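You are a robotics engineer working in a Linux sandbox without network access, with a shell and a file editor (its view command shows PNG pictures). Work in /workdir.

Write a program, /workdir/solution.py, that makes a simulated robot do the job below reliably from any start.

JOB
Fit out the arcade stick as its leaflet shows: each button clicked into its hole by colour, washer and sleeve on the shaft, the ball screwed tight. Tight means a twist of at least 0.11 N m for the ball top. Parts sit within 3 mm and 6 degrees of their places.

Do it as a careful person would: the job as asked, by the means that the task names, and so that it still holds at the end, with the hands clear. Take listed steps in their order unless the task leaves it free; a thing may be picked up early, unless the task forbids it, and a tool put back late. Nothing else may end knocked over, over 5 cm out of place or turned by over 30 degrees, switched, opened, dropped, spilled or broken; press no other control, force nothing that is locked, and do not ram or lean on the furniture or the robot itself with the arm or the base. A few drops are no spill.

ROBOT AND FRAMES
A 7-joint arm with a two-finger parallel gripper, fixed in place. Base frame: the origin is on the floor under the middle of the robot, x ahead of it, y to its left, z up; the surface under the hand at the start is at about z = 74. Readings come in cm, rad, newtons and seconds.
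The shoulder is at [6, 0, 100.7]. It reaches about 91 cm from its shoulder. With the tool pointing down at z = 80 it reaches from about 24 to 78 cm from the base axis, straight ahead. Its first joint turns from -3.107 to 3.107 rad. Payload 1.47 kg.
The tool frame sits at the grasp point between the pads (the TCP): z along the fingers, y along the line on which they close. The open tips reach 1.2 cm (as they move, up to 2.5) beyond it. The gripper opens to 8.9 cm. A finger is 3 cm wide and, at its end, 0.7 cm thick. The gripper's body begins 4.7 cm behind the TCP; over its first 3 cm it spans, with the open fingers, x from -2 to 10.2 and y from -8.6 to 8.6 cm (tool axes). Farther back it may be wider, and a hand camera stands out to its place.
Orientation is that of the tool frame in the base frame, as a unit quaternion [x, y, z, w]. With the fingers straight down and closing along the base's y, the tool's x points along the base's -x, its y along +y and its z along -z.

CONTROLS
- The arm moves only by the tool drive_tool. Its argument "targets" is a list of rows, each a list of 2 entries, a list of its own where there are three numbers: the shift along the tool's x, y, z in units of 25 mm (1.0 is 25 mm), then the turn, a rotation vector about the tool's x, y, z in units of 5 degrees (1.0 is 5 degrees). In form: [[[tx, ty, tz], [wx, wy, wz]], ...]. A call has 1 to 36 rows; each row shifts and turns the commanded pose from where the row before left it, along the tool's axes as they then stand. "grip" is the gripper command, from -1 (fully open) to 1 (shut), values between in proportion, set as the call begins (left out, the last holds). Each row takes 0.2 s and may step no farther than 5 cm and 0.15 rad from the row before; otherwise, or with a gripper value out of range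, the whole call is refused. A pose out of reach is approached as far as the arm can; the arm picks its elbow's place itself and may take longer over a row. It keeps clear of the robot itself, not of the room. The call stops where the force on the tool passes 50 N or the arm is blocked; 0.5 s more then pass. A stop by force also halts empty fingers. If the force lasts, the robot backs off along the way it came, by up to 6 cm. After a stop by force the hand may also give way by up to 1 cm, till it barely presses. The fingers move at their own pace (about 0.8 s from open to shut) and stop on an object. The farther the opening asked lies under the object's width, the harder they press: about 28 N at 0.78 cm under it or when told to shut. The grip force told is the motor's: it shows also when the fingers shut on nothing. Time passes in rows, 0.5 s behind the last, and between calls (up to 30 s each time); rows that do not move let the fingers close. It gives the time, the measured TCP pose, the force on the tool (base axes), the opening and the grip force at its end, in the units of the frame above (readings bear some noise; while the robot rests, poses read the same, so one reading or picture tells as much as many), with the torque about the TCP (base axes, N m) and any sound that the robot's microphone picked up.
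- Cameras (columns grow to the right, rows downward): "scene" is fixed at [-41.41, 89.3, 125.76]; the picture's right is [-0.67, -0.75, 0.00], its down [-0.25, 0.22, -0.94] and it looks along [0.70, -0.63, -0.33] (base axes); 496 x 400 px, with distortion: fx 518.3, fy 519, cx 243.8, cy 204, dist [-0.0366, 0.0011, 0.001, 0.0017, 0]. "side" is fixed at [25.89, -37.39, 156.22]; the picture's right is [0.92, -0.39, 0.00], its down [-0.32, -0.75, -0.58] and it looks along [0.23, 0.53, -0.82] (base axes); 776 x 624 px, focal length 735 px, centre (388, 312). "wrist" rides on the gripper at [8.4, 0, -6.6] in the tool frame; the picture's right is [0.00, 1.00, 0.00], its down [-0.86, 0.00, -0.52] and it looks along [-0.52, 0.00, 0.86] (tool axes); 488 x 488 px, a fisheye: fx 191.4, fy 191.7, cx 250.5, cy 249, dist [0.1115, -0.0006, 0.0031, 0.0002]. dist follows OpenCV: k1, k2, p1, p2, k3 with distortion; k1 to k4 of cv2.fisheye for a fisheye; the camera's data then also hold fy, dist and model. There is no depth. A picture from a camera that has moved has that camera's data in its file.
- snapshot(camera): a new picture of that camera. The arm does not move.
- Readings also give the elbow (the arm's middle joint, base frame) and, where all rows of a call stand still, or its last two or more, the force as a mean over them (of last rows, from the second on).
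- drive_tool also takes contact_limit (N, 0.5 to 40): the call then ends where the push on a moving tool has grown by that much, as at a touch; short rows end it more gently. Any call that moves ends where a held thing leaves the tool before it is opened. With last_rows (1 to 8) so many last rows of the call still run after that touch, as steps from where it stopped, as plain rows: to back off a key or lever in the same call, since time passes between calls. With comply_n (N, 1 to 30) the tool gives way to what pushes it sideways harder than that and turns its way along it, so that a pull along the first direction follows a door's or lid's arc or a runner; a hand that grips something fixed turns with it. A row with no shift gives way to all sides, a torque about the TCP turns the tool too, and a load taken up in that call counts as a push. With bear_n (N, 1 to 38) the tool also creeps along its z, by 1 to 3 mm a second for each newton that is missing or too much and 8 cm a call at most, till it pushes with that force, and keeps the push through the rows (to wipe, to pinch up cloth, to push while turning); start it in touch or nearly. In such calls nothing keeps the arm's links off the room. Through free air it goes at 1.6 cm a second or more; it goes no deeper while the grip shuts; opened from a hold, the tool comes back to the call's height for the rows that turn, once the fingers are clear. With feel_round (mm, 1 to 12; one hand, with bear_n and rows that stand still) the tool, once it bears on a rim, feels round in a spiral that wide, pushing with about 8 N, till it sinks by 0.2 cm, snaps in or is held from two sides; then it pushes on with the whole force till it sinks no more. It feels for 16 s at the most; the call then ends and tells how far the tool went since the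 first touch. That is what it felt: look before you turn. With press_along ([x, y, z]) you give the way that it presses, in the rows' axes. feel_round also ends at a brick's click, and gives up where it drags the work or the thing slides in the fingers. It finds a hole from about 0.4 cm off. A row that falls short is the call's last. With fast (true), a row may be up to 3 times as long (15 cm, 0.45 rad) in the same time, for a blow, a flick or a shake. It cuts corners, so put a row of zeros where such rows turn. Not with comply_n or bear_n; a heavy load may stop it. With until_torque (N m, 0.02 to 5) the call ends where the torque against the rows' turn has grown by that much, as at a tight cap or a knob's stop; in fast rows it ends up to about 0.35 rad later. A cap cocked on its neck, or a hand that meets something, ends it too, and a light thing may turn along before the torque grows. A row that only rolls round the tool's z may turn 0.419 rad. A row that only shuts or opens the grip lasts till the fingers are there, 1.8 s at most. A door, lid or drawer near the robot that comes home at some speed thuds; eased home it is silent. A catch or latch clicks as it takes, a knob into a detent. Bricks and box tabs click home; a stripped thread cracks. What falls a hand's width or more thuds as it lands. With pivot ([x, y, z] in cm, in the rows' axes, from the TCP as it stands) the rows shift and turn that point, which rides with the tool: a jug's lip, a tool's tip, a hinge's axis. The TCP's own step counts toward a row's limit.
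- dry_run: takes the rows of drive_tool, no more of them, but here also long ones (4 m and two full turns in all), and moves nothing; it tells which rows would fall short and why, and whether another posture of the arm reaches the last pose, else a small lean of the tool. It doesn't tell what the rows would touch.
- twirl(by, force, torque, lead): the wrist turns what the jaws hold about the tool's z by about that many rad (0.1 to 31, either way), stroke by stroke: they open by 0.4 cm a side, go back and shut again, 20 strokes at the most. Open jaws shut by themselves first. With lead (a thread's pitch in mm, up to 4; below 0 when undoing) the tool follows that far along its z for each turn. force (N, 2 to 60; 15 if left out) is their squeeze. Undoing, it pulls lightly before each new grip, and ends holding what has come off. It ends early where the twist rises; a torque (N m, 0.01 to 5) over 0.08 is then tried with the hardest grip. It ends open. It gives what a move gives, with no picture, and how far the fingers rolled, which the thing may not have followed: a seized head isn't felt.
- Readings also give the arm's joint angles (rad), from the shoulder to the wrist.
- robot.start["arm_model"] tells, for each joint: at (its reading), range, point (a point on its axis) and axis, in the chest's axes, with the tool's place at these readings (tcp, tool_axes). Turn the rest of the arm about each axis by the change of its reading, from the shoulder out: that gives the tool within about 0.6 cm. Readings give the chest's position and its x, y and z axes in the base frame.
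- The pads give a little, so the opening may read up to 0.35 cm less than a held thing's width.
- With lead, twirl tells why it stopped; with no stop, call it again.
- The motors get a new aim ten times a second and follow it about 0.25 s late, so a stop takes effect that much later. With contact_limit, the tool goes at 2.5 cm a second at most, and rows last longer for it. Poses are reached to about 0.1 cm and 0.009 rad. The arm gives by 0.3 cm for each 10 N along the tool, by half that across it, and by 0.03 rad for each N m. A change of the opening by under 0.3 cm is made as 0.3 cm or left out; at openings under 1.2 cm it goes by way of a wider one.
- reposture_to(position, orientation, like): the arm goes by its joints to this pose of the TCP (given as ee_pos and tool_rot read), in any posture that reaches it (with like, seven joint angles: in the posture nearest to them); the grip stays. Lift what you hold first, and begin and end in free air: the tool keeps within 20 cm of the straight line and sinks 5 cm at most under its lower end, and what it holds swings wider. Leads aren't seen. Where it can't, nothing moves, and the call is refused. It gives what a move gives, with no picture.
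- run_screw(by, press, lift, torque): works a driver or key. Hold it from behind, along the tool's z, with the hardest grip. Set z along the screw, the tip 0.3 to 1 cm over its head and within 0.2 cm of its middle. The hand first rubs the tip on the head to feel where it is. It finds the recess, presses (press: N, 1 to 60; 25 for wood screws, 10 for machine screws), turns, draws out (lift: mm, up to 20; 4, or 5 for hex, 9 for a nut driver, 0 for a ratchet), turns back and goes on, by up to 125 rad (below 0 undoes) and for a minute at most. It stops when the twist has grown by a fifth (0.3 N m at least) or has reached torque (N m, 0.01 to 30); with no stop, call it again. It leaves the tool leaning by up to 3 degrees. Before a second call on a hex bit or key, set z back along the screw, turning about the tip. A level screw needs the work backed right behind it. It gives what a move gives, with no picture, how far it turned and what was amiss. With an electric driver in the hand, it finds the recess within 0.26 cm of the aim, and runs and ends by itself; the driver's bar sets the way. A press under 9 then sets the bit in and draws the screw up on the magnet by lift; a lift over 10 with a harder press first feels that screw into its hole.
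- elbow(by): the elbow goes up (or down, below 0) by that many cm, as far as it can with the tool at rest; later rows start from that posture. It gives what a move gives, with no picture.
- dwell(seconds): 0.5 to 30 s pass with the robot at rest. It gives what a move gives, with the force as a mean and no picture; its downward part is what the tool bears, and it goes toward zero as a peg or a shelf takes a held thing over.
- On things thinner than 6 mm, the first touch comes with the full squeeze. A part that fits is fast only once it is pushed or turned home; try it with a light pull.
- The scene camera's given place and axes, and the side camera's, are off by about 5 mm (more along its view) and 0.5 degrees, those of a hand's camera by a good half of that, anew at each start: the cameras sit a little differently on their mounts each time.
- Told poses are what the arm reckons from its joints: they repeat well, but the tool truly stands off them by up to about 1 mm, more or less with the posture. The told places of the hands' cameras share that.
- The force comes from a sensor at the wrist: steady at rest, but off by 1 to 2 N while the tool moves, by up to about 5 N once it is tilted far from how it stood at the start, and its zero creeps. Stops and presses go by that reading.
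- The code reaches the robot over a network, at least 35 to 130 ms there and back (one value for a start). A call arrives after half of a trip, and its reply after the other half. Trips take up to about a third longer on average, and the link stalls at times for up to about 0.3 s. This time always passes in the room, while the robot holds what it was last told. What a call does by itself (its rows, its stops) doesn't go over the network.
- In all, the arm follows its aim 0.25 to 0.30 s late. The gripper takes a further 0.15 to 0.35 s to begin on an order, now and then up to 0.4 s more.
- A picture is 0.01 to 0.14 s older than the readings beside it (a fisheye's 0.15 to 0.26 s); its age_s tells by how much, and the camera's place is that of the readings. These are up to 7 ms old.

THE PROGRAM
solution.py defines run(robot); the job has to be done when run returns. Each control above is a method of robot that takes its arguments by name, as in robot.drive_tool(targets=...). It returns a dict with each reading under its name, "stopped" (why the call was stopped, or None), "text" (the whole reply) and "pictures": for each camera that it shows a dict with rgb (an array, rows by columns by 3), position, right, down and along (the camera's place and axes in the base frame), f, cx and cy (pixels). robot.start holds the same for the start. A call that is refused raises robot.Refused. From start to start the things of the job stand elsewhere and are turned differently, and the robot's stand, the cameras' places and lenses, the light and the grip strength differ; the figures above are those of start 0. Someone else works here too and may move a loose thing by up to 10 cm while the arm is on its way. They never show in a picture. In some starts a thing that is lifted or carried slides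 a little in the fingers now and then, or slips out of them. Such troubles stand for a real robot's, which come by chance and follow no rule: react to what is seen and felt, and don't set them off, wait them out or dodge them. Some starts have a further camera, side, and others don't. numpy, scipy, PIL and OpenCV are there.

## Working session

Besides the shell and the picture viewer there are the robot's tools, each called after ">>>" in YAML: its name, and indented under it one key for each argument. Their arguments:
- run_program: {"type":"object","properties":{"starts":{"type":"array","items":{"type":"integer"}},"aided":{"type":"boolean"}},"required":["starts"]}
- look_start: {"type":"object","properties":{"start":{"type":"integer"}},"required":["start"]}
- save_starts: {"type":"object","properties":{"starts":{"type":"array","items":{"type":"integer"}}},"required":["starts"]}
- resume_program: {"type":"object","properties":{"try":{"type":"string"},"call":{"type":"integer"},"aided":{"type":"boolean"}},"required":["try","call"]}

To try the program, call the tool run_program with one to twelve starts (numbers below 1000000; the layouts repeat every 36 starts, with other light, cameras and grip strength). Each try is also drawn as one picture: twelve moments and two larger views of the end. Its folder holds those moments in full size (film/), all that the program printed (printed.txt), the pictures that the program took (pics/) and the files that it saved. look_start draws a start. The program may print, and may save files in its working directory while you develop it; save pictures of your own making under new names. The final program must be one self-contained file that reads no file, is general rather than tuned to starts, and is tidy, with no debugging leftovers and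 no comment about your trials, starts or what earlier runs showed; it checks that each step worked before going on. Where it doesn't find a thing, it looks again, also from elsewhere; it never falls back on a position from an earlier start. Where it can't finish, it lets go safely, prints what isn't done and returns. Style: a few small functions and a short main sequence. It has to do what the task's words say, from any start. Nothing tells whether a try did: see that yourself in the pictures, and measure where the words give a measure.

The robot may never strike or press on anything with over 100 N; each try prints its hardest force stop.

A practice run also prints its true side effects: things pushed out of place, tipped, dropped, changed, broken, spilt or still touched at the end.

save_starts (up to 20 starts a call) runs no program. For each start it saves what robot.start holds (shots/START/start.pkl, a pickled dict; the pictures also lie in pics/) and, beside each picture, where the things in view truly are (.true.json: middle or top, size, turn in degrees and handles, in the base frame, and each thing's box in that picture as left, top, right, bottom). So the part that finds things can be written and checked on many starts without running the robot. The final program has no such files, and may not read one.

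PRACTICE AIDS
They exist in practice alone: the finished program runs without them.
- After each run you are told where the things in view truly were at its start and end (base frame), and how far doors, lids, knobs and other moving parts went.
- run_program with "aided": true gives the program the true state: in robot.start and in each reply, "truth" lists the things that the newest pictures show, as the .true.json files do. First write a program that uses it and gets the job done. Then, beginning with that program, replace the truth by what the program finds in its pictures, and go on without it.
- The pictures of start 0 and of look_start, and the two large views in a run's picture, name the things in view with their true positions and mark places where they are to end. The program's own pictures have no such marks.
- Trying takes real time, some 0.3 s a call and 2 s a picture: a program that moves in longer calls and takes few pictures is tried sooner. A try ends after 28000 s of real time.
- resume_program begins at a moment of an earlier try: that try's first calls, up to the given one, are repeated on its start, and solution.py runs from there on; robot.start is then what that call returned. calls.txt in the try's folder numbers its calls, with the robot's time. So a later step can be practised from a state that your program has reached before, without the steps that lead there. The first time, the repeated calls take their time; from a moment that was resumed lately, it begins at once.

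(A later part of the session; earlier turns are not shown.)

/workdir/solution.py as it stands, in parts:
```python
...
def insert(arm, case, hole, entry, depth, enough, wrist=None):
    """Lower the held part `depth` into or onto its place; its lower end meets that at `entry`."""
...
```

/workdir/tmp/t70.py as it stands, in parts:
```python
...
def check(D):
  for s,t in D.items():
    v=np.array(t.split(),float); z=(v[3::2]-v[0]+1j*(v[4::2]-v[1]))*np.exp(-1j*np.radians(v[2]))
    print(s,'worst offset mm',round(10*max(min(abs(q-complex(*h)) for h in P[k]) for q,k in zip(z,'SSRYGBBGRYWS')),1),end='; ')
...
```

>>> run_program:
  starts: [720024,720025,720026,720027,720028,720029,720030,720031,720032,720033,720034,720035]

```text
start 720024: the program ran to its end; ended at 790 s after 450 calls; force stops 0; side effects: none; picture: runs/047_start720024/film.png
truly, at the start (base frame, cm): arcade stick case middle [29.7, 54.3, 78.7], turned -44.0 degrees; dust washer middle [12.2, 71.6, 75.3], turned -45.0 degrees; shaft sleeve middle [16.1, 79.7, 75.6], turned 32.0 degrees; red arcade button middle [50.7, 31.7, 75.8], turned -49.0 degrees; yellow arcade button middle [36.6, 28.5, 75.8], turned -49.0 degrees; green arcade button middle [45.9, 27.5, 75.8], turned -49.0 degrees; blue arcade button middle [51.1, 41.1, 75.8], turned -49.0 degrees; blue arcade button middle [41.1, 23.3, 75.8], turned -49.0 degrees; green arcade button middle [46.3, 36.9, 75.8], turned -49.0 degrees; red arcade button middle [41.4, 32.7, 75.8], turned -49.0 degrees; yellow arcade button middle [55.6, 35.9, 75.8], turned -49.0 degrees; small white button middle [3.1, 62.5, 75.8], turned -45.0 degrees; ball top middle [7.5, 66.9, 76.0], turned -45.0 degrees; lever tray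 middle [9.9, 69.3, 74.6], turned -45.0 degrees
truly, at the end (base frame, cm): arcade stick case middle [29.7, 54.3, 78.7], turned -44.0 degrees; dust washer middle [22.8, 60.4, 79.9], turned -55.0 degrees; shaft sleeve middle [22.8, 60.4, 81.2], turned 43.0 degrees; red arcade button middle [29.8, 55.5, 79.3], turned -17.0 degrees; yellow arcade button middle [35.8, 45.3, 79.3], turned -36.0 degrees; green arcade button middle [30.7, 51.0, 79.3], turned -20.0 degrees; blue arcade button middle [38.6, 48.1, 79.3], turned -27.0 degrees; blue arcade button middle [27.0, 52.7, 79.3], turned -16.0 degrees; green arcade button middle [36.3, 51.2, 79.3], turned -35.0 degrees; red arcade button middle [33.5, 48.4, 79.3], turned -33.0 degrees; yellow arcade button middle [33.5, 53.9, 79.3], turned -22.0 degrees; small white button middle [33.5, 60.7, 79.3], turned -74.0 degrees; ball top middle [22.9, 60.4, 84.1], turned -63.0 degrees; lever tray middle [9.9, 69.3, 74.6], turned -45.0 degrees; leaflet middle [53.2, 72.3, 87.3], turned -49.0 degrees; duster middle [24.6, 89.3, 76.1], its own corners [[25.0, 84.4, 74.1], [33.3, 85.4, 74.1], [24.6, 82.1, 74.1], [26.8, 96.6, 74.1]], 18% lying open
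Trying again: the blue button is not there at a closer look.
The arcade stick is fitted out.

start 720025: the program ran to its end; ended at 917 s after 510 calls; force stops 0; side effects: none; picture: runs/047_start720025/film.png
truly, at the start (base frame, cm): arcade stick case middle [50.0, 14.6, 78.7], turned -91.0 degrees; dust washer middle [49.2, 37.0, 75.3], turned -90.0 degrees; shaft sleeve middle [55.5, 33.1, 75.6], turned -132.0 degrees; red arcade button middle [49.3, -18.9, 75.8], turned -93.0 degrees; yellow arcade button middle [36.9, -11.3, 75.8], turned -93.0 degrees; green arcade button middle [42.9, -18.5, 75.8], turned -93.0 degrees; blue arcade button middle [56.1, -12.5, 75.8], turned -93.0 degrees; blue arcade button middle [36.5, -18.1, 75.8], turned -93.0 degrees; green arcade button middle [49.7, -12.1, 75.8], turned -93.0 degrees; red arcade button middle [43.3, -11.7, 75.8], turned -93.0 degrees; yellow arcade button middle [55.7, -19.3, 75.8], turned -93.0 degrees; small white button middle [36.4, 37.0, 75.8], turned -90.0 degrees; ball top middle [42.6, 37.0, 76.0], turned -90.0 degrees; lever tray middle [46.0, 37.0, 74.6], turned -90.0 degrees; leaflet middle [76.9, 7.7, 87.3], turned -104.0 degrees; duster middle [70.5, 40.8, 76.1], its own corners [[67.3, 37.1, 74.1], [74.0, 31.9, 74.1], [65.4, 35.6, 74.1], [77.3, 44.4, 74.1]], 18% lying open
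truly, at the end (base frame, cm): arcade stick case middle [50.0, 14.6, 78.7], turned -91.0 degrees; dust washer middle [49.7, 23.8, 79.9], turned -103.0 degrees; shaft sleeve middle [49.7, 23.8, 81.2], turned -157.0 degrees; red arcade button middle [48.3, 7.8, 79.3], turned -57.0 degrees; yellow arcade button middle [47.7, 4.1, 79.3], turned -70.0 degrees; green arcade button middle [48.4, 11.6, 79.3], turned -52.0 degrees; blue arcade button middle [51.7, 4.0, 79.3], turned -71.0 degrees; blue arcade button middle [47.0, 15.5, 79.3], turned -43.0 degrees; green arcade button middle [52.3, 7.8, 79.3], turned -68.0 degrees; red arcade button middle [51.0, 15.4, 79.3], turned -57.0 degrees; yellow arcade button middle [52.4, 11.6, 79.3], turned -55.0 degrees; small white button middle [57.2, 16.3, 79.3], turned -123.0 degrees; ball top middle [49.7, 23.8, 84.1], turned 131.0 degrees; lever tray middle [46.0, 37.0, 74.6], turned -90.0 degrees; leaflet middle [76.9, 7.7, 87.3], turned -104.0 degrees; duster middle [70.5, 40.8, 76.1], its own corners [[67.3, 37.1, 74.1], [74.0, 31.9, 74.1], [65.4, 35.6, 74.1], [77.3, 44.4, 74.1]], 18% lying open
Trying again: the blue button is not there at a closer look.
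The arcade stick is fitted out.

start 720026: the program ran to its end; ended at 824 s after 463 calls; force stops 0; side effects: none; picture: runs/047_start720026/film.png
truly, at the start (base frame, cm): arcade stick case middle [49.6, 14.5, 78.7], turned -90.0 degrees; dust washer middle [49.2, 37.0, 75.3], turned -90.0 degrees; shaft sleeve middle [56.6, 40.8, 75.6], turned -23.0 degrees; red arcade button middle [49.6, -19.4, 75.8], turned -87.0 degrees; yellow arcade button middle [36.4, -13.2, 75.8], turned -87.0 degrees; green arcade button middle [43.2, -19.7, 75.8], turned -87.0 degrees; blue arcade button middle [55.6, -12.3, 75.8], turned -87.0 degrees; blue arcade button middle [36.8, -20.0, 75.8], turned -87.0 degrees; green arcade button middle [49.2, -12.6, 75.8], turned -87.0 degrees; red arcade button middle [42.8, -12.9, 75.8], turned -87.0 degrees; yellow arcade button middle [56.0, -19.1, 75.8], turned -87.0 degrees; small white button middle [36.4, 37.0, 75.8], turned -90.0 degrees; ball top middle [42.6, 37.0, 76.0], turned -90.0 degrees; lever tray middle [46.0, 37.0, 74.6], turned -90.0 degrees
truly, at the end (base frame, cm): arcade stick case middle [49.5, 14.5, 78.7], turned -90.0 degrees; dust washer middle [49.1, 23.7, 79.9], turned -104.0 degrees; shaft sleeve middle [49.1, 23.7, 81.2], turned -68.0 degrees; red arcade button middle [47.9, 7.7, 79.3], turned -48.0 degrees; yellow arcade button middle [47.3, 3.9, 79.3], turned -61.0 degrees; green arcade button middle [47.9, 11.5, 79.3], turned -43.0 degrees; blue arcade button middle [51.3, 3.9, 79.3], turned -64.0 degrees; blue arcade button middle [46.5, 15.3, 79.3], turned -35.0 degrees; green arcade button middle [51.9, 7.7, 79.3], turned -63.0 degrees; red arcade button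 middle [50.5, 15.3, 79.3], turned -49.0 degrees; yellow arcade button middle [51.9, 11.5, 79.3], turned -52.0 degrees; small white button middle [56.7, 16.3, 79.3], turned -122.0 degrees; ball top middle [49.1, 23.7, 84.1], turned -82.0 degrees; lever tray middle [46.0, 37.0, 74.6], turned -90.0 degrees; duster middle [70.5, 40.7, 76.1], its own corners [[67.4, 37.1, 74.1], [74.0, 31.8, 74.1], [65.4, 35.6, 74.1], [77.3, 44.4, 74.1]], 18% lying open; leaflet middle [79.0, 6.9, 87.3], turned -95.0 degrees
The arcade stick is fitted out.

start 720027: the program ran to its end; ended at 738 s after 425 calls; force stops 0; side effects: none; picture: runs/047_start720027/film.png
truly, at the start (base frame, cm): arcade stick case middle [55.9, 28.3, 78.7], turned -98.0 degrees; dust washer middle [54.2, 52.0, 75.3], turned -90.0 degrees; shaft sleeve middle [63.1, 54.5, 75.6], turned -28.0 degrees; red arcade button middle [56.3, -4.2, 75.8], turned -92.0 degrees; yellow arcade button middle [43.8, 3.1, 75.8], turned -92.0 degrees; green arcade button middle [49.9, -4.0, 75.8], turned -92.0 degrees; blue arcade button middle [63.0, 2.4, 75.8], turned -92.0 degrees; blue arcade button middle [43.5, -3.7, 75.8], turned -92.0 degrees; green arcade button middle [56.6, 2.6, 75.8], turned -92.0 degrees; red arcade button middle [50.2, 2.8, 75.8], turned -92.0 degrees; yellow arcade button middle [62.7, -4.4, 75.8], turned -92.0 degrees; small white button middle [41.4, 52.0, 75.8], turned -90.0 degrees; ball top middle [47.6, 52.0, 76.0], turned -90.0 degrees; button tray middle [53.2, -0.7, 74.5], turned -92.0 degrees; battery cell middle [61.3, -19.4, 74.9], turned -90.0 degrees; battery cell middle [65.3, -19.4, 74.9], turned -90.0 degrees
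truly, at the end (base frame, cm): arcade stick case middle [55.9, 28.3, 78.7], turned -98.0 degrees; dust washer middle [56.9, 37.5, 79.9], turned -99.0 degrees; shaft sleeve middle [56.9, 37.5, 81.2], turned -24.0 degrees; red arcade button middle [53.3, 21.8, 79.3], turned -64.0 degrees; yellow arcade button middle [52.2, 18.2, 79.3], turned -73.0 degrees; green arcade button middle [53.9, 25.6, 79.3], turned -58.0 degrees; blue arcade button middle [56.1, 17.6, 79.3], turned -75.0 degrees; blue arcade button middle [53.1, 29.6, 79.3], turned -53.0 degrees; green arcade button middle [57.3, 21.2, 79.3], turned -72.0 degrees; red arcade button middle [57.0, 29.0, 79.3], turned -65.0 degrees; yellow arcade button middle [57.8, 25.0, 79.3], turned -62.0 degrees; small white button middle [63.3, 29.0, 79.3], turned -121.0 degrees; ball top middle [56.9, 37.5, 84.1], turned 150.0 degrees; lever tray middle [51.0, 52.0, 74.6], turned -90.0 degrees; leaflet middle [86.3, 24.0, 87.3], turned -89.0 degrees; duster middle [75.5, 55.8, 76.1], its own corners [[72.3, 52.1, 74.1], [79.0, 46.9, 74.1], [70.4, 50.6, 74.1], [82.3, 59.4, 74.1]], 18% lying open
The arcade stick is fitted out.

start 720028: the program ran to its end; ended at 770 s after 424 calls; force stops 0; side effects: none; picture: runs/047_start720028/film.png
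truly, at the start (base frame, cm): arcade stick case middle [37.5, 57.4, 78.7], turned -46.0 degrees; dust washer middle [19.2, 71.6, 75.3], turned -45.0 degrees; shaft sleeve middle [25.7, 74.7, 75.6], turned 121.0 degrees; red arcade button middle [56.9, 33.4, 75.8], turned -51.0 degrees; yellow arcade button middle [42.7, 30.6, 75.8], turned -51.0 degrees; green arcade button middle [51.9, 29.3, 75.8], turned -51.0 degrees; blue arcade button middle [57.6, 42.7, 75.8], turned -51.0 degrees; blue arcade button middle [46.9, 25.3, 75.8], turned -51.0 degrees; green arcade button middle [52.6, 38.7, 75.8], turned -51.0 degrees; red arcade button middle [47.6, 34.6, 75.8], turned -51.0 degrees; yellow arcade button middle [61.8, 37.4, 75.8], turned -51.0 degrees; small white button middle [10.2, 62.5, 75.8], turned -45.0 degrees; ball top middle [14.6, 66.9, 76.0], turned -45.0 degrees; button tray middle [52.2, 34.0, 74.5], turned -51.0 degrees; lever tray middle [17.0, 69.3, 74.6], turned -45.0 degrees
truly, at the end (base frame, cm): arcade stick case middle [37.5, 57.4, 78.7], turned -46.0 degrees; dust washer middle [30.8, 63.7, 79.9], turned -56.0 degrees; shaft sleeve middle [30.8, 63.7, 81.2], turned 142.0 degrees; red arcade button middle [37.6, 58.7, 79.3], turned -24.0 degrees; yellow arcade button middle [43.3, 48.3, 79.3], turned -36.0 degrees; green arcade button middle [38.4, 54.1, 79.3], turned -26.0 degrees; blue arcade button middle [46.2, 51.1, 79.3], turned -36.0 degrees; blue arcade button middle [34.8, 55.9, 79.3], turned -23.0 degrees; green arcade button middle [44.0, 54.2, 79.3], turned -33.0 degrees; red arcade button middle [41.1, 51.4, 79.3], turned -34.0 degrees; yellow arcade button middle [41.3, 56.9, 79.3], turned -27.0 degrees; small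 white button middle [41.4, 63.7, 79.3], turned -19.0 degrees; ball top middle [30.8, 63.7, 84.1], turned 68.0 degrees; lever tray middle [17.0, 69.3, 74.6], turned -45.0 degrees; duster middle [31.7, 89.3, 76.1], its own corners [[32.0, 84.4, 74.1], [40.4, 85.4, 74.1], [31.7, 82.1, 74.1], [33.9, 96.6, 74.1]], 18% lying open; leaflet middle [67.0, 63.2, 87.3], turned -40.0 degrees
The arcade stick is fitted out.

start 720029: the program ran to its end; ended at 759 s after 424 calls; force stops 0; side effects: none; picture: runs/047_start720029/film.png
truly, at the start (base frame, cm): arcade stick case middle [30.8, 54.8, 78.7], turned -35.0 degrees; dust washer middle [12.2, 71.6, 75.3], turned -45.0 degrees; shaft sleeve middle [11.7, 76.7, 75.6], turned -25.0 degrees; red arcade button middle [51.1, 32.7, 75.8], turned -46.0 degrees; yellow arcade button middle [37.2, 28.6, 75.8], turned -46.0 degrees; green arcade button middle [46.6, 28.2, 75.8], turned -46.0 degrees; blue arcade button middle [51.0, 42.1, 75.8], turned -46.0 degrees; blue arcade button middle [42.0, 23.8, 75.8], turned -46.0 degrees; green arcade button middle [46.4, 37.6, 75.8], turned -46.0 degrees; red arcade button middle [41.8, 33.1, 75.8], turned -46.0 degrees; yellow arcade button middle [55.7, 37.2, 75.8], turned -46.0 degrees; small white button middle [3.1, 62.5, 75.8], turned -45.0 degrees; ball top middle [7.5, 66.9, 76.0], turned -45.0 degrees; button tray middle [46.5, 32.9, 74.5], turned -46.0 degrees; battery cell middle [67.7, 26.1, 74.9], turned -45.0 degrees; leaflet middle [56.3, 65.5, 87.3], turned -40.0 degrees
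truly, at the end (base frame, cm): arcade stick case middle [30.8, 54.8, 78.7], turned -35.0 degrees; dust washer middle [23.0, 59.7, 79.9], turned -56.0 degrees; shaft sleeve middle [23.1, 59.8, 81.2], turned -16.0 degrees; red arcade button middle [30.7, 56.0, 79.3], turned -18.0 degrees; yellow arcade button middle [38.2, 46.8, 79.3], turned -31.0 degrees; green arcade button middle [32.3, 51.7, 79.3], turned -22.0 degrees; blue arcade button middle [40.5, 50.1, 79.3], turned -30.0 degrees; blue arcade button middle [28.4, 52.8, 79.3], turned -12.0 degrees; green arcade button middle [37.7, 52.8, 79.3], turned -26.0 degrees; red arcade button middle [35.4, 49.5, 79.3], turned -26.0 degrees; yellow arcade button middle [34.6, 55.0, 79.3], turned -25.0 degrees; small white button middle [33.5, 61.7, 79.3], turned -71.0 degrees; ball top middle [23.1, 59.8, 84.1], turned -66.0 degrees; lever tray middle [9.9, 69.3, 74.6], turned -45.0 degrees; leaflet middle [56.3, 65.5, 87.3], turned -40.0 degrees; duster middle [24.6, 89.3, 76.1], its own corners [[25.0, 84.4, 74.1], [33.3, 85.4, 74.1], [24.6, 82.1, 74.1], [26.8, 96.6, 74.1]], 18% lying open
The arcade stick is fitted out.

start 720030: the program ran to its end; ended at 844 s after 465 calls; force stops 0; side effects: none; picture: runs/047_start720030/film.png
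truly, at the start (base frame, cm): arcade stick case middle [35.8, 47.8, 78.7], turned -41.0 degrees; dust washer middle [19.2, 64.5, 75.3], turned -45.0 degrees; shaft sleeve middle [27.9, 67.5, 75.6], turned 106.0 degrees; red arcade button middle [58.8, 25.4, 75.8], turned -41.0 degrees; yellow arcade button middle [45.3, 20.1, 75.8], turned -41.0 degrees; green arcade button middle [54.6, 20.5, 75.8], turned -41.0 degrees; blue arcade button middle [57.8, 34.6, 75.8], turned -41.0 degrees; blue arcade button middle [50.4, 15.6, 75.8], turned -41.0 degrees; green arcade button middle [53.6, 29.8, 75.8], turned -41.0 degrees; red arcade button middle [49.5, 24.9, 75.8], turned -41.0 degrees; yellow arcade button middle [63.0, 30.2, 75.8], turned -41.0 degrees; small white button middle [10.2, 55.4, 75.8], turned -45.0 degrees; ball top middle [14.6, 59.8, 76.0], turned -45.0 degrees; lever tray middle [17.0, 62.2, 74.6], turned -45.0 degrees
truly, at the end (base frame, cm): arcade stick case middle [35.8, 47.7, 78.7], turned -41.0 degrees; dust washer middle [28.6, 53.5, 79.9], turned -56.0 degrees; shaft sleeve middle [28.6, 53.5, 81.2], turned 42.0 degrees; red arcade button middle [35.9, 49.0, 79.3], turned -11.0 degrees; yellow arcade button middle [39.6, 47.6, 79.3], turned -12.0 degrees; green arcade button middle [37.0, 44.6, 79.3], turned -11.0 degrees; blue arcade button middle [45.0, 42.1, 79.3], turned -26.0 degrees; blue arcade button middle [33.2, 46.0, 79.3], turned 2.0 degrees; green arcade button middle [42.5, 45.1, 79.3], turned -16.0 degrees; red arcade button middle [39.9, 42.0, 79.3], turned -16.0 degrees; yellow arcade button middle [42.3, 39.1, 79.3], turned -20.0 degrees; small white button middle [39.2, 54.3, 79.3], turned -67.0 degrees; ball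 top middle [28.6, 53.5, 84.1], turned 171.0 degrees; lever tray middle [17.0, 62.2, 74.6], turned -45.0 degrees; duster middle [31.7, 82.2, 76.1], its own corners [[32.0, 77.4, 74.1], [40.4, 78.4, 74.1], [31.7, 75.0, 74.1], [33.9, 89.6, 74.1]], 18% lying open; leaflet middle [66.7, 58.1, 87.3], turned -64.0 degrees
The arcade stick is fitted out.

start 720031: the program ran to its end; ended at 912 s after 525 calls; force stops 0; side effects: none; picture: runs/047_start720031/film.png
truly, at the start (base frame, cm): arcade stick case middle [24.1, 56.9, 78.7], turned -40.0 degrees; dust washer middle [5.1, 71.6, 75.3], turned -45.0 degrees; shaft sleeve middle [9.3, 75.8, 75.6], turned -45.0 degrees; red arcade button middle [46.2, 33.1, 75.8], turned -39.0 degrees; yellow arcade button middle [32.8, 27.5, 75.8], turned -39.0 degrees; green arcade button middle [42.1, 28.1, 75.8], turned -39.0 degrees; blue arcade button middle [44.9, 42.4, 75.8], turned -39.0 degrees; blue arcade button middle [38.1, 23.2, 75.8], turned -39.0 degrees; green arcade button middle [40.9, 37.4, 75.8], turned -39.0 degrees; red arcade button middle [36.9, 32.4, 75.8], turned -39.0 degrees; yellow arcade button middle [50.2, 38.1, 75.8], turned -39.0 degrees; small white button middle [-4.0, 62.5, 75.8], turned -45.0 degrees; ball top middle [0.4, 66.9, 76.0], turned -45.0 degrees; button tray middle [41.5, 32.8, 74.5], turned -39.0 degrees
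truly, at the end (base frame, cm): arcade stick case middle [24.1, 56.9, 78.7], turned -40.0 degrees; dust washer middle [16.8, 62.5, 79.9], turned -43.0 degrees; shaft sleeve middle [16.8, 62.5, 81.2], turned -15.0 degrees; red arcade button middle [24.1, 58.2, 79.3], turned -3.0 degrees; yellow arcade button middle [30.8, 48.4, 79.3], turned -14.0 degrees; green arcade button middle [25.3, 53.7, 79.3], turned -6.0 degrees; blue arcade button middle [33.3, 51.4, 79.3], turned -15.0 degrees; blue arcade button middle [21.5, 55.1, 79.3], turned -3.0 degrees; green arcade button middle [30.8, 54.3, 79.3], turned -21.0 degrees; red arcade button middle [28.2, 51.3, 79.3], turned -19.0 degrees; yellow arcade button middle [27.9, 56.8, 79.3], turned -10.0 degrees; small white button middle [27.3, 63.5, 79.3], turned -77.0 degrees; ball top middle [16.8, 62.5, 84.1], turned -54.0 degrees; lever tray middle [2.8, 69.3, 74.6], turned -45.0 degrees; leaflet middle [44.8, 71.0, 87.3], turned -40.0 degrees; duster middle [17.5, 89.3, 76.1], its own corners [[17.9, 84.4, 74.1], [26.3, 85.4, 74.1], [17.6, 82.1, 74.1], [19.8, 96.6, 74.1]], 18% lying open
Trying again: the blue button is not there at a closer look.
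The arcade stick is fitted out.

start 720032: the program ran to its end; ended at 817 s after 461 calls; force stops 0; side effects: none; picture: runs/047_start720032/film.png
truly, at the start (base frame, cm): arcade stick case middle [30.1, 54.6, 78.7], turned -35.0 degrees; dust washer middle [12.2, 71.6, 75.3], turned -45.0 degrees; shaft sleeve middle [13.4, 78.8, 75.6], turned 76.0 degrees; red arcade button middle [51.9, 32.3, 75.8], turned -40.0 degrees; yellow arcade button middle [38.4, 26.9, 75.8], turned -40.0 degrees; green arcade button middle [47.8, 27.4, 75.8], turned -40.0 degrees; blue arcade button middle [50.9, 41.5, 75.8], turned -40.0 degrees; blue arcade button middle [43.6, 22.5, 75.8], turned -40.0 degrees; green arcade button middle [46.7, 36.7, 75.8], turned -40.0 degrees; red arcade button middle [42.6, 31.8, 75.8], turned -40.0 degrees; yellow arcade button middle [56.1, 37.1, 75.8], turned -40.0 degrees; small white button middle [3.1, 62.5, 75.8], turned -45.0 degrees; ball top middle [7.5, 66.9, 76.0], turned -45.0 degrees; lever tray middle [9.9, 69.3, 74.6], turned -45.0 degrees
truly, at the end (base frame, cm): arcade stick case middle [30.1, 54.6, 78.7], turned -35.0 degrees; dust washer middle [22.3, 59.5, 79.9], turned -55.0 degrees; shaft sleeve middle [22.3, 59.5, 81.2], turned 82.0 degrees; red arcade button middle [30.0, 55.8, 79.3], turned -6.0 degrees; yellow arcade button middle [37.5, 46.7, 79.3], turned -24.0 degrees; green arcade button middle [31.6, 51.5, 79.3], turned -9.0 degrees; blue arcade button middle [39.8, 50.0, 79.3], turned -28.0 degrees; blue arcade button middle [27.7, 52.6, 79.3], turned -9.0 degrees; green arcade button middle [37.0, 52.6, 79.3], turned -24.0 degrees; red arcade button middle [34.7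, 49.4, 79.3], turned -18.0 degrees; yellow arcade button middle [33.9, 54.8, 79.3], turned -13.0 degrees; small white button middle [32.7, 61.5, 79.3], turned -74.0 degrees; ball top middle [22.3, 59.5, 84.1], turned 109.0 degrees; lever tray middle [9.9, 69.3, 74.6], turned -45.0 degrees; leaflet middle [55.2, 70.5, 87.3], turned -50.0 degrees; duster middle [24.6, 89.3, 76.1], its own corners [[25.0, 84.4, 74.1], [33.3, 85.4, 74.1], [24.6, 82.1, 74.1], [26.8, 96.6, 74.1]], 18% lying open
The arcade stick is fitted out.

start 720033: the program ran to its end; ended at 733 s after 423 calls; force stops 0; side effects: none; picture: runs/047_start720033/film.png
truly, at the start (base frame, cm): arcade stick case middle [27.4, 60.6, 78.7], turned -49.0 degrees; dust washer middle [8.6, 75.1, 75.3], turned -45.0 degrees; shaft sleeve middle [15.3, 80.8, 75.6], turned -109.0 degrees; red arcade button middle [46.3, 36.9, 75.8], turned -51.0 degrees; yellow arcade button middle [32.0, 34.2, 75.8], turned -51.0 degrees; green arcade button middle [41.3, 32.9, 75.8], turned -51.0 degrees; blue arcade button middle [47.0, 46.2, 75.8], turned -51.0 degrees; blue arcade button middle [36.3, 28.9, 75.8], turned -51.0 degrees; green arcade button middle [42.0, 42.2, 75.8], turned -51.0 degrees; red arcade button middle [37.0, 38.2, 75.8], turned -51.0 degrees; yellow arcade button middle [51.3, 40.9, 75.8], turned -51.0 degrees; small white button middle [-0.4, 66.0, 75.8], turned -45.0 degrees; ball top middle [4.0, 70.4, 76.0], turned -45.0 degrees; button tray middle [41.6, 37.5, 74.5], turned -51.0 degrees; battery cell middle [64.1, 29.6, 74.9], turned -45.0 degrees; battery cell middle [67.0, 32.5, 74.9], turned -45.0 degrees
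truly, at the end (base frame, cm): arcade stick case middle [27.4, 60.6, 78.7], turned -49.0 degrees; dust washer middle [21.1, 67.3, 79.9], turned -55.0 degrees; shaft sleeve middle [21.1, 67.3, 81.2], turned -90.0 degrees; red arcade button middle [27.6, 61.8, 79.3], turned -22.0 degrees; yellow arcade button middle [32.6, 51.1, 79.3], turned -41.0 degrees; green arcade button middle [28.1, 57.3, 79.3], turned -25.0 degrees; blue arcade button middle [35.6, 53.7, 79.3], turned -42.0 degrees; blue arcade button middle [24.6, 59.2, 79.3], turned -23.0 degrees; green arcade button middle [33.6, 57.0, 79.3], turned -39.0 degrees; red arcade button middle [30.6, 54.4, 79.3], turned -38.0 degrees; yellow arcade button middle [31.1, 59.9, 79.3], turned -26.0 degrees; small white button middle [31.7, 66.6, 79.3], turned -43.0 degrees; ball top middle [21.1, 67.3, 84.1], turned 126.0 degrees; lever tray middle [6.4, 72.8, 74.6], turned -45.0 degrees; duster middle [21.1, 92.8, 76.1], its own corners [[21.4, 88.0, 74.1], [29.8, 89.0, 74.1], [21.1, 85.6, 74.1], [23.3, 100.2, 74.1]], 18% lying open; leaflet middle [51.9, 75.8, 87.3], turned -42.0 degrees
The arcade stick is fitted out.

start 720034: the program ran to its end; ended at 842 s after 464 calls; force stops 0; side effects: none; picture: runs/047_start720034/film.png
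truly, at the start (base frame, cm): arcade stick case middle [29.0, 56.4, 78.7], turned -43.0 degrees; dust washer middle [12.2, 71.6, 75.3], turned -45.0 degrees; shaft sleeve middle [15.9, 79.0, 75.6], turned 26.0 degrees; red arcade button middle [53.6, 32.3, 75.8], turned -38.0 degrees; yellow arcade button middle [40.3, 26.4, 75.8], turned -38.0 degrees; green arcade button middle [49.6, 27.3, 75.8], turned -38.0 degrees; blue arcade button middle [52.1, 41.6, 75.8], turned -38.0 degrees; blue arcade button middle [45.7, 22.2, 75.8], turned -38.0 degrees; green arcade button middle [48.2, 36.5, 75.8], turned -38.0 degrees; red arcade button middle [44.3, 31.5, 75.8], turned -38.0 degrees; yellow arcade button middle [57.5, 37.4, 75.8], turned -38.0 degrees; small white button middle [3.1, 62.5, 75.8], turned -45.0 degrees; ball top middle [7.5, 66.9, 76.0], turned -45.0 degrees; button tray middle [48.9, 31.9, 74.5], turned -38.0 degrees; battery cell middle [67.7, 26.1, 74.9], turned -45.0 degrees
truly, at the end (base frame, cm): arcade stick case middle [29.0, 56.4, 78.7], turned -43.0 degrees; dust washer middle [22.0, 62.4, 79.9], turned -53.0 degrees; shaft sleeve middle [22.0, 62.4, 81.2], turned 37.0 degrees; red arcade button middle [29.1, 57.6, 79.3], turned -7.0 degrees; yellow arcade button middle [32.8, 56.0, 79.3], turned -13.0 degrees; green arcade button middle [30.1, 53.1, 79.3], turned -1.0 degrees; blue arcade button middle [37.9, 50.4, 79.3], turned -19.0 degrees; blue arcade button middle [26.3, 54.7, 79.3], turned 4.0 degrees; green arcade button middle [35.6, 53.4, 79.3], turned -16.0 degrees; red arcade button middle [32.8, 50.5, 79.3], turned -17.0 degrees; yellow arcade button middle [35.2, 47.5, 79.3], turned -14.0 degrees; small white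 button middle [32.6, 62.8, 79.3], turned -72.0 degrees; ball top middle [22.0, 62.4, 84.1], turned -61.0 degrees; lever tray middle [9.9, 69.3, 74.6], turned -45.0 degrees; duster middle [24.6, 89.3, 76.1], its own corners [[25.0, 84.4, 74.1], [33.3, 85.4, 74.1], [24.6, 82.1, 74.1], [26.8, 96.6, 74.1]], 18% lying open; leaflet middle [59.8, 65.7, 87.3], turned -54.0 degrees
The arcade stick is fitted out.

start 720035: the program ran to its end; ended at 786 s after 426 calls; force stops 0; side effects: none; picture: runs/047_start720035/film.png
truly, at the start (base frame, cm): arcade stick case middle [24.1, 57.0, 78.7], turned -46.0 degrees; dust washer middle [5.1, 71.6, 75.3], turned -45.0 degrees; shaft sleeve middle [14.4, 74.7, 75.6], turned -90.0 degrees; red arcade button middle [44.4, 32.5, 75.8], turned -42.0 degrees; yellow arcade button middle [30.8, 27.5, 75.8], turned -42.0 degrees; green arcade button middle [40.1, 27.7, 75.8], turned -42.0 degrees; blue arcade button middle [43.5, 41.8, 75.8], turned -42.0 degrees; blue arcade button middle [35.9, 23.0, 75.8], turned -42.0 degrees; green arcade button middle [39.3, 37.0, 75.8], turned -42.0 degrees; red arcade button middle [35.0, 32.3, 75.8], turned -42.0 degrees; yellow arcade button middle [48.6, 37.3, 75.8], turned -42.0 degrees; small white button middle [-4.0, 62.5, 75.8], turned -45.0 degrees; ball top middle [0.4, 66.9, 76.0], turned -45.0 degrees; button tray middle [39.7, 32.4, 74.5], turned -42.0 degrees; battery cell middle [60.6, 26.1, 74.9], turned -45.0 degrees; battery cell middle [63.4, 28.9, 74.9], turned -45.0 degrees
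truly, at the end (base frame, cm): arcade stick case middle [24.1, 56.9, 78.7], turned -46.0 degrees; dust washer middle [17.4, 63.3, 79.9], turned -56.0 degrees; shaft sleeve middle [17.4, 63.3, 81.2], turned -18.0 degrees; red arcade button middle [24.2, 58.2, 79.3], turned -10.0 degrees; yellow arcade button middle [29.9, 47.8, 79.3], turned -21.0 degrees; green arcade button middle [25.0, 53.7, 79.3], turned -13.0 degrees; blue arcade button middle [32.7, 50.6, 79.3], turned -25.0 degrees; blue arcade button middle [21.4, 55.4, 79.3], turned -6.0 degrees; green arcade button middle [30.5, 53.7, 79.3], turned -20.0 degrees; red arcade button middle [27.7, 50.9, 79.3], turned -20.0 degrees; yellow arcade button middle [27.9, 56.4, 79.3], turned -17.0 degrees; small white button middle [28.0, 63.2, 79.3], turned -77.0 degrees; ball top middle [17.4, 63.3, 84.1], turned -61.0 degrees; lever tray middle [2.8, 69.3, 74.6], turned -45.0 degrees; leaflet middle [48.8, 67.5, 87.3], turned -37.0 degrees; duster middle [17.5, 89.3, 76.1], its own corners [[17.9, 84.4, 74.1], [26.3, 85.4, 74.1], [17.6, 82.1, 74.1], [19.8, 96.6, 74.1]], 18% lying open
The arcade stick is fitted out.
```

```bash
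cd /workdir && cat > tmp/t71.py <<'E'
import sys; sys.path.insert(0,'tmp')
from t70 import check
D={36048:"17.9 46.1 -41 10.7 51.8 10.7 51.8 22 40.4 21.8 45.9 24.6 43.4 15.3 44.3 27.1 40.5 19.1 42.9 18 47.3 24.5 37.5 21.3 52.7 10.7 51.8",
36049:"30.9 45.3 -54 25.2 52.5 25.2 52.5 33.7 38.9 35.4 35.4 36.9 41.2 28 44.2 38.6 37.8 31.4 41.9 31.3 46.5 34.6 44.3 35.7 51 25.2 52.5",
36050:"48.5 23 -87 47.6 32.1 47.6 32.1 49.4 23.8 51 20.1 47 19.9 50.7 12.4 45.4 23.6 51.2 16.3 47.2 16.1 46.8 12.3 55.6 25.1 47.7 32.1",
36051:"32.2 55.5 -41 25 61.3 25 61.2 32.3 56.8 38.8 47 33.5 52.4 41.5 50 29.7 53.8 39 52.9 36.4 49.9 36.1 55.4 35.6 62.2 25 61.2",
36052:"51.5 11.3 -85 50.3 20.4 50.3 20.4 50.4 4.4 54.1 8.5 54.4 4.7 48.4 11.9 54.1 .9 50.1 8.2 52.4 12.2 50.1 .6 58.5 13.7 50.3 20.4",
36053:"26.4 59.4 -48 20 66 20 66 29.8 53.3 30.2 58.8 27.2 56.1 34.8 52.7 23.7 58 32.7 55.9 26.6 60.7 31.8 50 30.6 65.5 20 66",
36054:"27.1 53.1 -50 20.9 60 20.9 59.9 30.2 46.9 30.9 52.4 33.3 49.4 24.3 51.8 35.3 46.1 27.8 49.8 27.4 54.4 32.2 43.6 31.5 59.1 20.9 60",
36055:"50.8 11.7 -83 49.3 20.8 49.3 20.8 51.7 12.6 50 .9 54.1 5.2 54 1.4 47.7 12.1 49.6 8.5 50.1 4.7 53.6 9 57.7 14.4 49.3 20.7",
36056:"47.9 16.9 -99 48.9 26 49 26.1 45.3 10.5 49.8 13.6 49.3 9.8 48.1 6.2 45.1 18.2 45.9 14.2 49.1 17.6 44.1 6.8 55.3 17.6 49 26.1",
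36057:"23.7 58.1 -48 17.3 64.7 17.2 64.7 27 52 29.1 48.7 24.5 54.8 32.1 51.4 20.9 56.7 30 54.6 23.9 59.4 27.5 57.5 27.8 64.2 17.2 64.7",
36058:"49.4 28.4 97 50.9 19.3 50.9 19.4 48.5 27.5 46.6 31.1 50.6 31.6 46.2 38.7 52.4 28 46.1 34.9 50.1 35.4 50.2 39.2 42.4 25.7 50.9 19.3",
36059:"43.8 17.9 -102 45.3 27 45.3 27 40.7 11.6 45.5 14.4 44.6 10.7 41 19.3 43.2 7.1 41.6 15.3 44.9 18.4 39.3 8 51.2 18.1 45.4 26.9",
720024:"29.7 54.3 -44 22.8 60.4 22.8 60.4 29.8 55.5 35.8 45.3 30.7 51 38.6 48.1 27 52.7 36.3 51.2 33.5 48.4 33.5 53.9 33.5 60.7 22.9 60.4",
720025:"50 14.6 -91 49.7 23.8 49.7 23.8 48.3 7.8 47.7 4.1 48.4 11.6 51.7 4 47 15.5 52.3 7.8 51 15.4 52.4 11.6 57.2 16.3 49.7 23.8",
720026:"49.5 14.5 -90 49.1 23.7 49.1 23.7 47.9 7.7 47.3 3.9 47.9 11.5 51.3 3.9 46.5 15.3 51.9 7.7 50.5 15.3 51.9 11.5 56.7 16.3 49.1 23.7",
720027:"55.9 28.3 -98 56.9 37.5 56.9 37.5 53.3 21.8 52.2 18.2 53.9 25.6 56.1 17.6 53.1 29.6 57.3 21.2 57 29 57.8 25 63.3 29 56.9 37.5",
720028:"37.5 57.4 -46 30.8 63.7 30.8 63.7 37.6 58.7 43.3 48.3 38.4 54.1 46.2 51.1 34.8 55.9 44 54.2 41.1 51.4 41.3 56.9 41.4 63.7 30.8 63.7",
720029:"30.8 54.8 -35 23 59.7 23.1 59.8 30.7 56 38.2 46.8 32.3 51.7 40.5 50.1 28.4 52.8 37.7 52.8 35.4 49.5 34.6 55 33.5 61.7 23.1 59.8",
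720030:"35.8 47.7 -41 28.6 53.5 28.6 53.5 35.9 49 39.6 47.6 37 44.6 45 42.1 33.2 46 42.5 45.1 39.9 42 42.3 39.1 39.2 54.3 28.6 53.5",
720031:"24.1 56.9 -40 16.8 62.5 16.8 62.5 24.1 58.2 30.8 48.4 25.3 53.7 33.3 51.4 21.5 55.1 30.8 54.3 28.2 51.3 27.9 56.8 27.3 63.5 16.8 62.5",
720032:"30.1 54.6 -35 22.3 59.5 22.3 59.5 30 55.8 37.5 46.7 31.6 51.5 39.8 50 27.7 52.6 37 52.6 34.7 49.4 33.9 54.8 32.7 61.5 22.3 59.5",
720033:"27.4 60.6 -49 21.1 67.3 21.1 67.3 27.6 61.8 32.6 51.1 28.1 57.3 35.6 53.7 24.6 59.2 33.6 57 30.6 54.4 31.1 59.9 31.7 66.6 21.1 67.3",
720034:"29 56.4 -43 22 62.4 22 62.4 29.1 57.6 32.8 56 30.1 53.1 37.9 50.4 26.3 54.7 35.6 53.4 32.8 50.5 35.2 47.5 32.6 62.8 22 62.4",
720035:"24.1 56.9 -46 17.4 63.3 17.4 63.3 24.2 58.2 29.9 47.8 25 53.7 32.7 50.6 21.4 55.4 30.5 53.7 27.7 50.9 27.9 56.4 28 63.2 17.4 63.3"}
check(D)
E
python tmp/t71.py; echo; cmp solution.py runs/047_start720035/solution.py && cmp solution.py tmp/final_v3.py && echo same
grep -c "Trying again" runs/04[567]_start*/printed.txt | grep -v ":0"
grep -nE "open\(|pickle|truth|aided|start [0-9]" solution.py; tail -n 3 runs/046_start36054/calls.txt | cut -c1-200; ls runs/046_start36054/pics | grep -c wrist.png; cat tmp/mont.py
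```

```text
36048 worst offset mm 0.9; 36049 worst offset mm 1.1; 36050 worst offset mm 1.9; 36051 worst offset mm 1.5; 36052 worst offset mm 1.4; 36053 worst offset mm 0.8; 36054 worst offset mm 1.1; 36055 worst offset mm 1.2; 36056 worst offset mm 1.1; 36057 worst offset mm 0.8; 36058 worst offset mm 1.2; 36059 worst offset mm 1.7; 720024 worst offset mm 1.3; 720025 worst offset mm 1.0; 720026 worst offset mm 0.0; 720027 worst offset mm 1.2; 720028 worst offset mm 0.9; 720029 worst offset mm 1.2; 720030 worst offset mm 0.8; 720031 worst offset mm 1.0; 720032 worst offset mm 0.8; 720033 worst offset mm 1.4; 720034 worst offset mm 1.2; 720035 worst offset mm 0.9; 
same
runs/045_start147/printed.txt:1
runs/045_start148/printed.txt:1
runs/046_start36049/printed.txt:1
runs/046_start36052/printed.txt:1
runs/046_start36054/printed.txt:2
runs/046_start36056/printed.txt:1
runs/046_start36057/printed.txt:1
runs/047_start720024/printed.txt:1
runs/047_start720025/printed.txt:1
runs/047_start720031/printed.txt:1
511 876.5 s drive_tool
512 876.6 s snapshot
513 877.8 s drive_tool
83
import sys,glob,os,cv2,numpy as np
run,n0,n1,size=sys.argv[1],int(sys.argv[2]),int(sys.argv[3]),int(sys.argv[4]); cols=1400//size
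only=[int(x) for x in sys.argv[5:]]
ims=[]
for f in sorted(glob.glob(f'runs/{run}/pics/*_wrist.png')):
    n=int(os.path.basename(f)[:3])
    if n0<=n<=n1 and (not only or n in only):
        im=cv2.resize(cv2.imread(f)[20:400,54:434],(size,size),interpolation=cv2.INTER_AREA)
        cv2.putText(im,f'{n}',(2,11),0,.4,(255,255,255),1); ims.append(im)
ims+=[0*ims[0]]*(-len(ims)%cols)
cv2.imwrite('tmp/o.png',np.vstack([np.hstack(ims[i:i+cols]) for i in range(0,len(ims),cols)]))
```

View /workdir/runs/046_start36054/film.png

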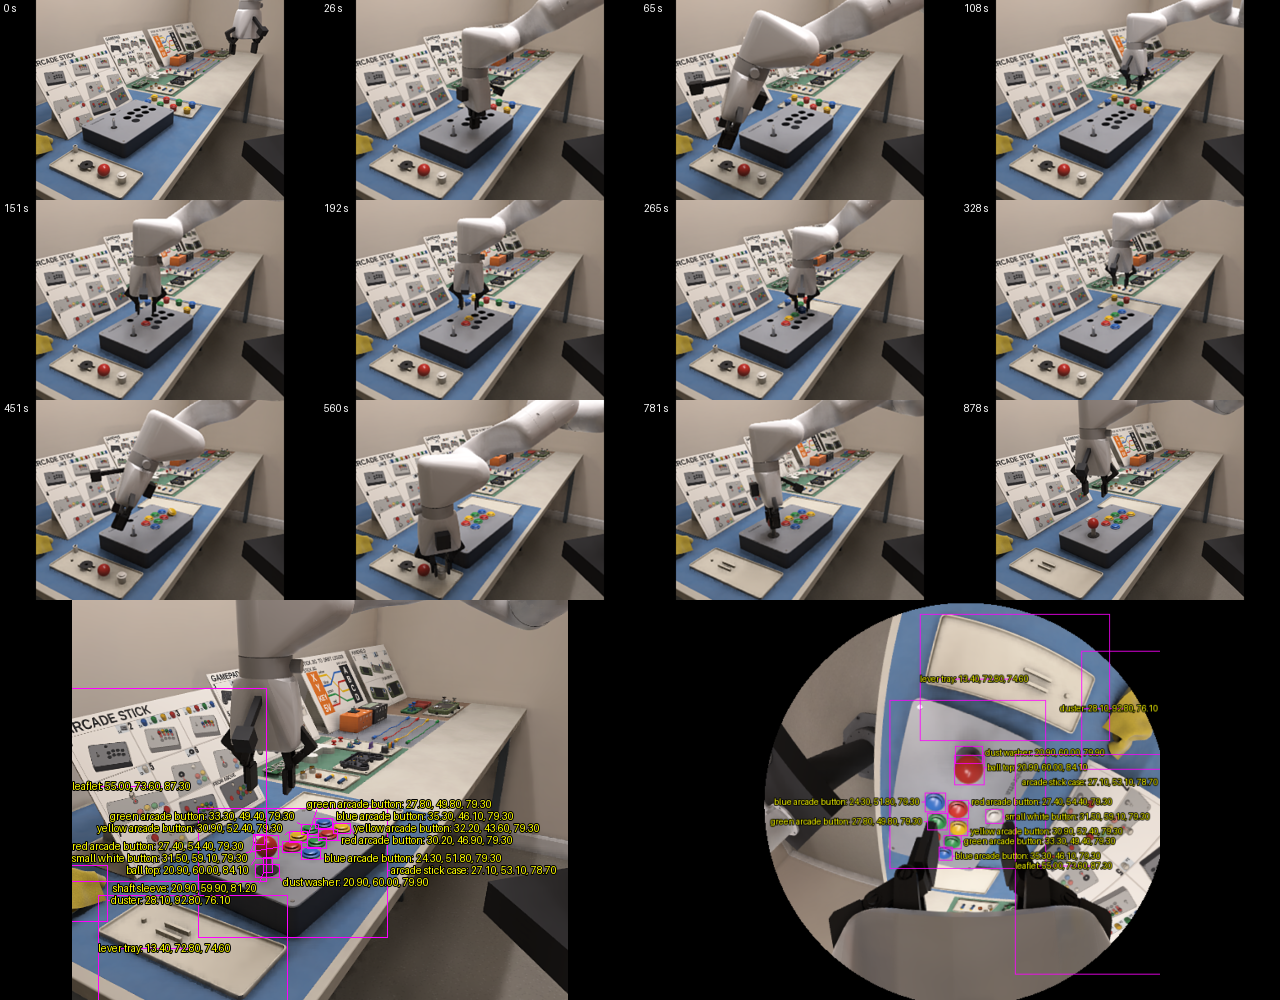

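```bash
cd /workdir && python tmp/mont.py 046_start36054 215 370 175 && cp tmp/o.png tmp/o_a.png && python - <<'E'
import glob,os,cv2,numpy as np
rows=[]
for run in ('047_start720024','047_start720025','047_start720031'):
    fs=sorted(glob.glob(f'runs/{run}/pics/*_wrist.png'))
    ims=[]
    for f in fs[6:48]:
        im=cv2.resize(cv2.imread(f)[20:400,54:434],(100,100),interpolation=cv2.INTER_AREA)
        cv2.putText(im,os.path.basename(f)[:3],(2,10),0,.35,(255,255,255),1); ims.append(im)
    rows+= [np.hstack(ims[i:i+14]) for i in range(0,42,14)]
cv2.imwrite('tmp/o_b.png',np.vstack(rows))
E
```

```text
(no output)
```

View /workdir/tmp/o_a.png

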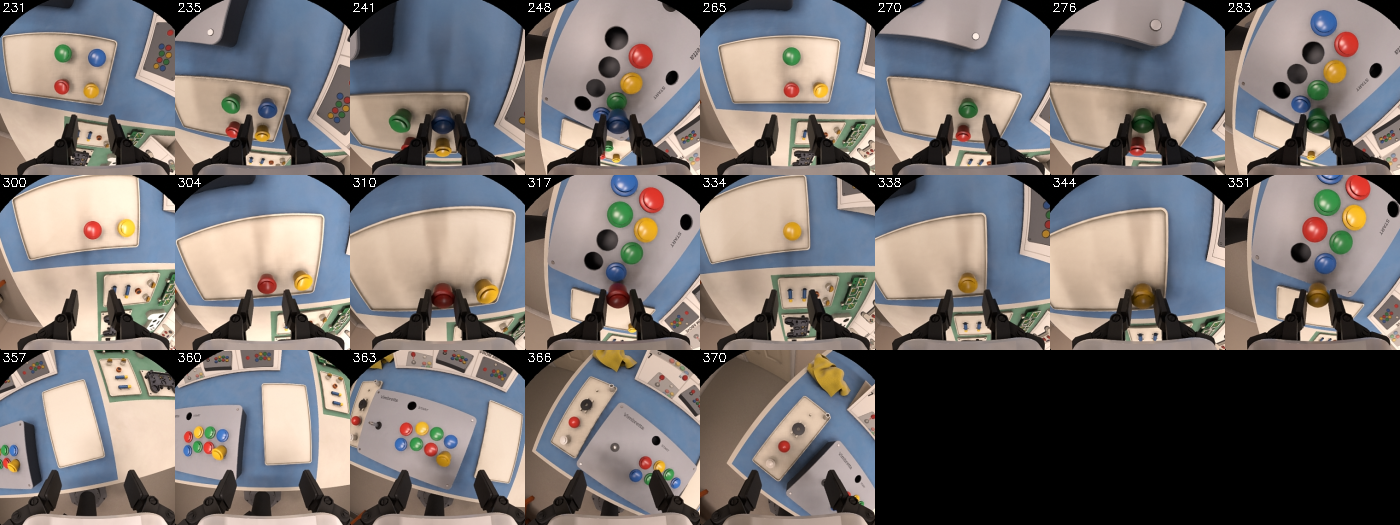

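View /workdir/tmp/o_b.png

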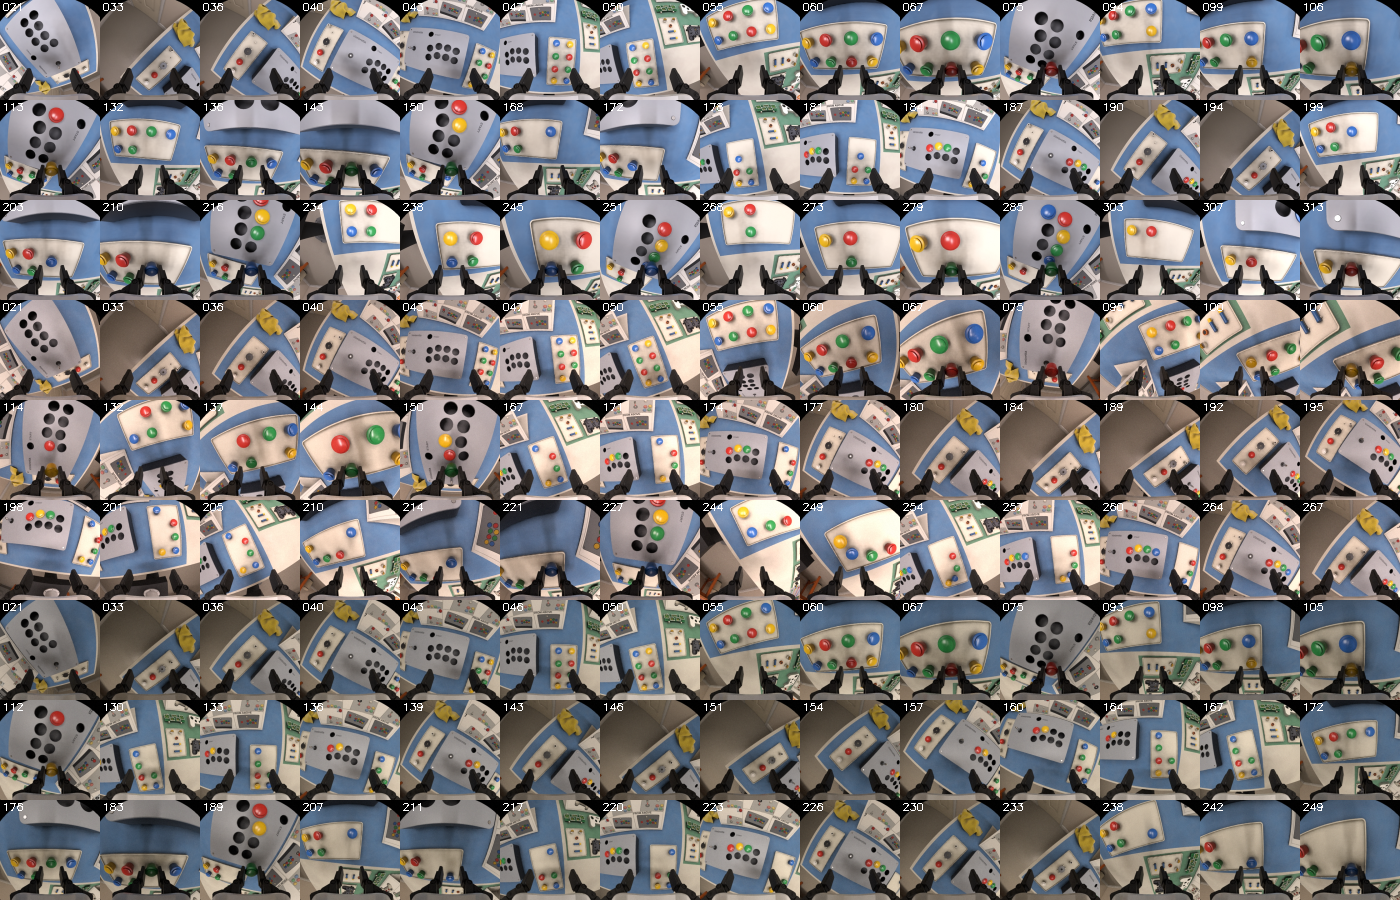

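```bash
cd /workdir && python - <<'E'
import glob,os,cv2,numpy as np
rows=[]
for run,ns in (('047_start720024',(168,172,199,203)),('047_start720025',(244,249,None,None)),('047_start720031',(207,211,238,242))):
    fs={int(os.path.basename(f)[:3]):f for f in glob.glob(f'runs/{run}/pics/*_wrist.png')}
    if ns[2] is None:
        later=sorted(n for n in fs if n>249); print(later[:16]); ns=ns[:2]+tuple(later[6:8])
    ims=[]
    for n in ns:
        im=cv2.resize(cv2.imread(fs[n])[20:400,54:434],(340,340),interpolation=cv2.INTER_AREA)
        cv2.putText(im,str(n),(2,14),0,.5,(255,255,255),1); ims.append(im)
    rows.append(np.hstack(ims))
cv2.imwrite('tmp/o_b.png',np.vstack(rows))
E
```

```text
[254, 257, 260, 264, 267, 270, 275, 278, 281, 284, 287, 290, 295, 299, 305, 312]
```

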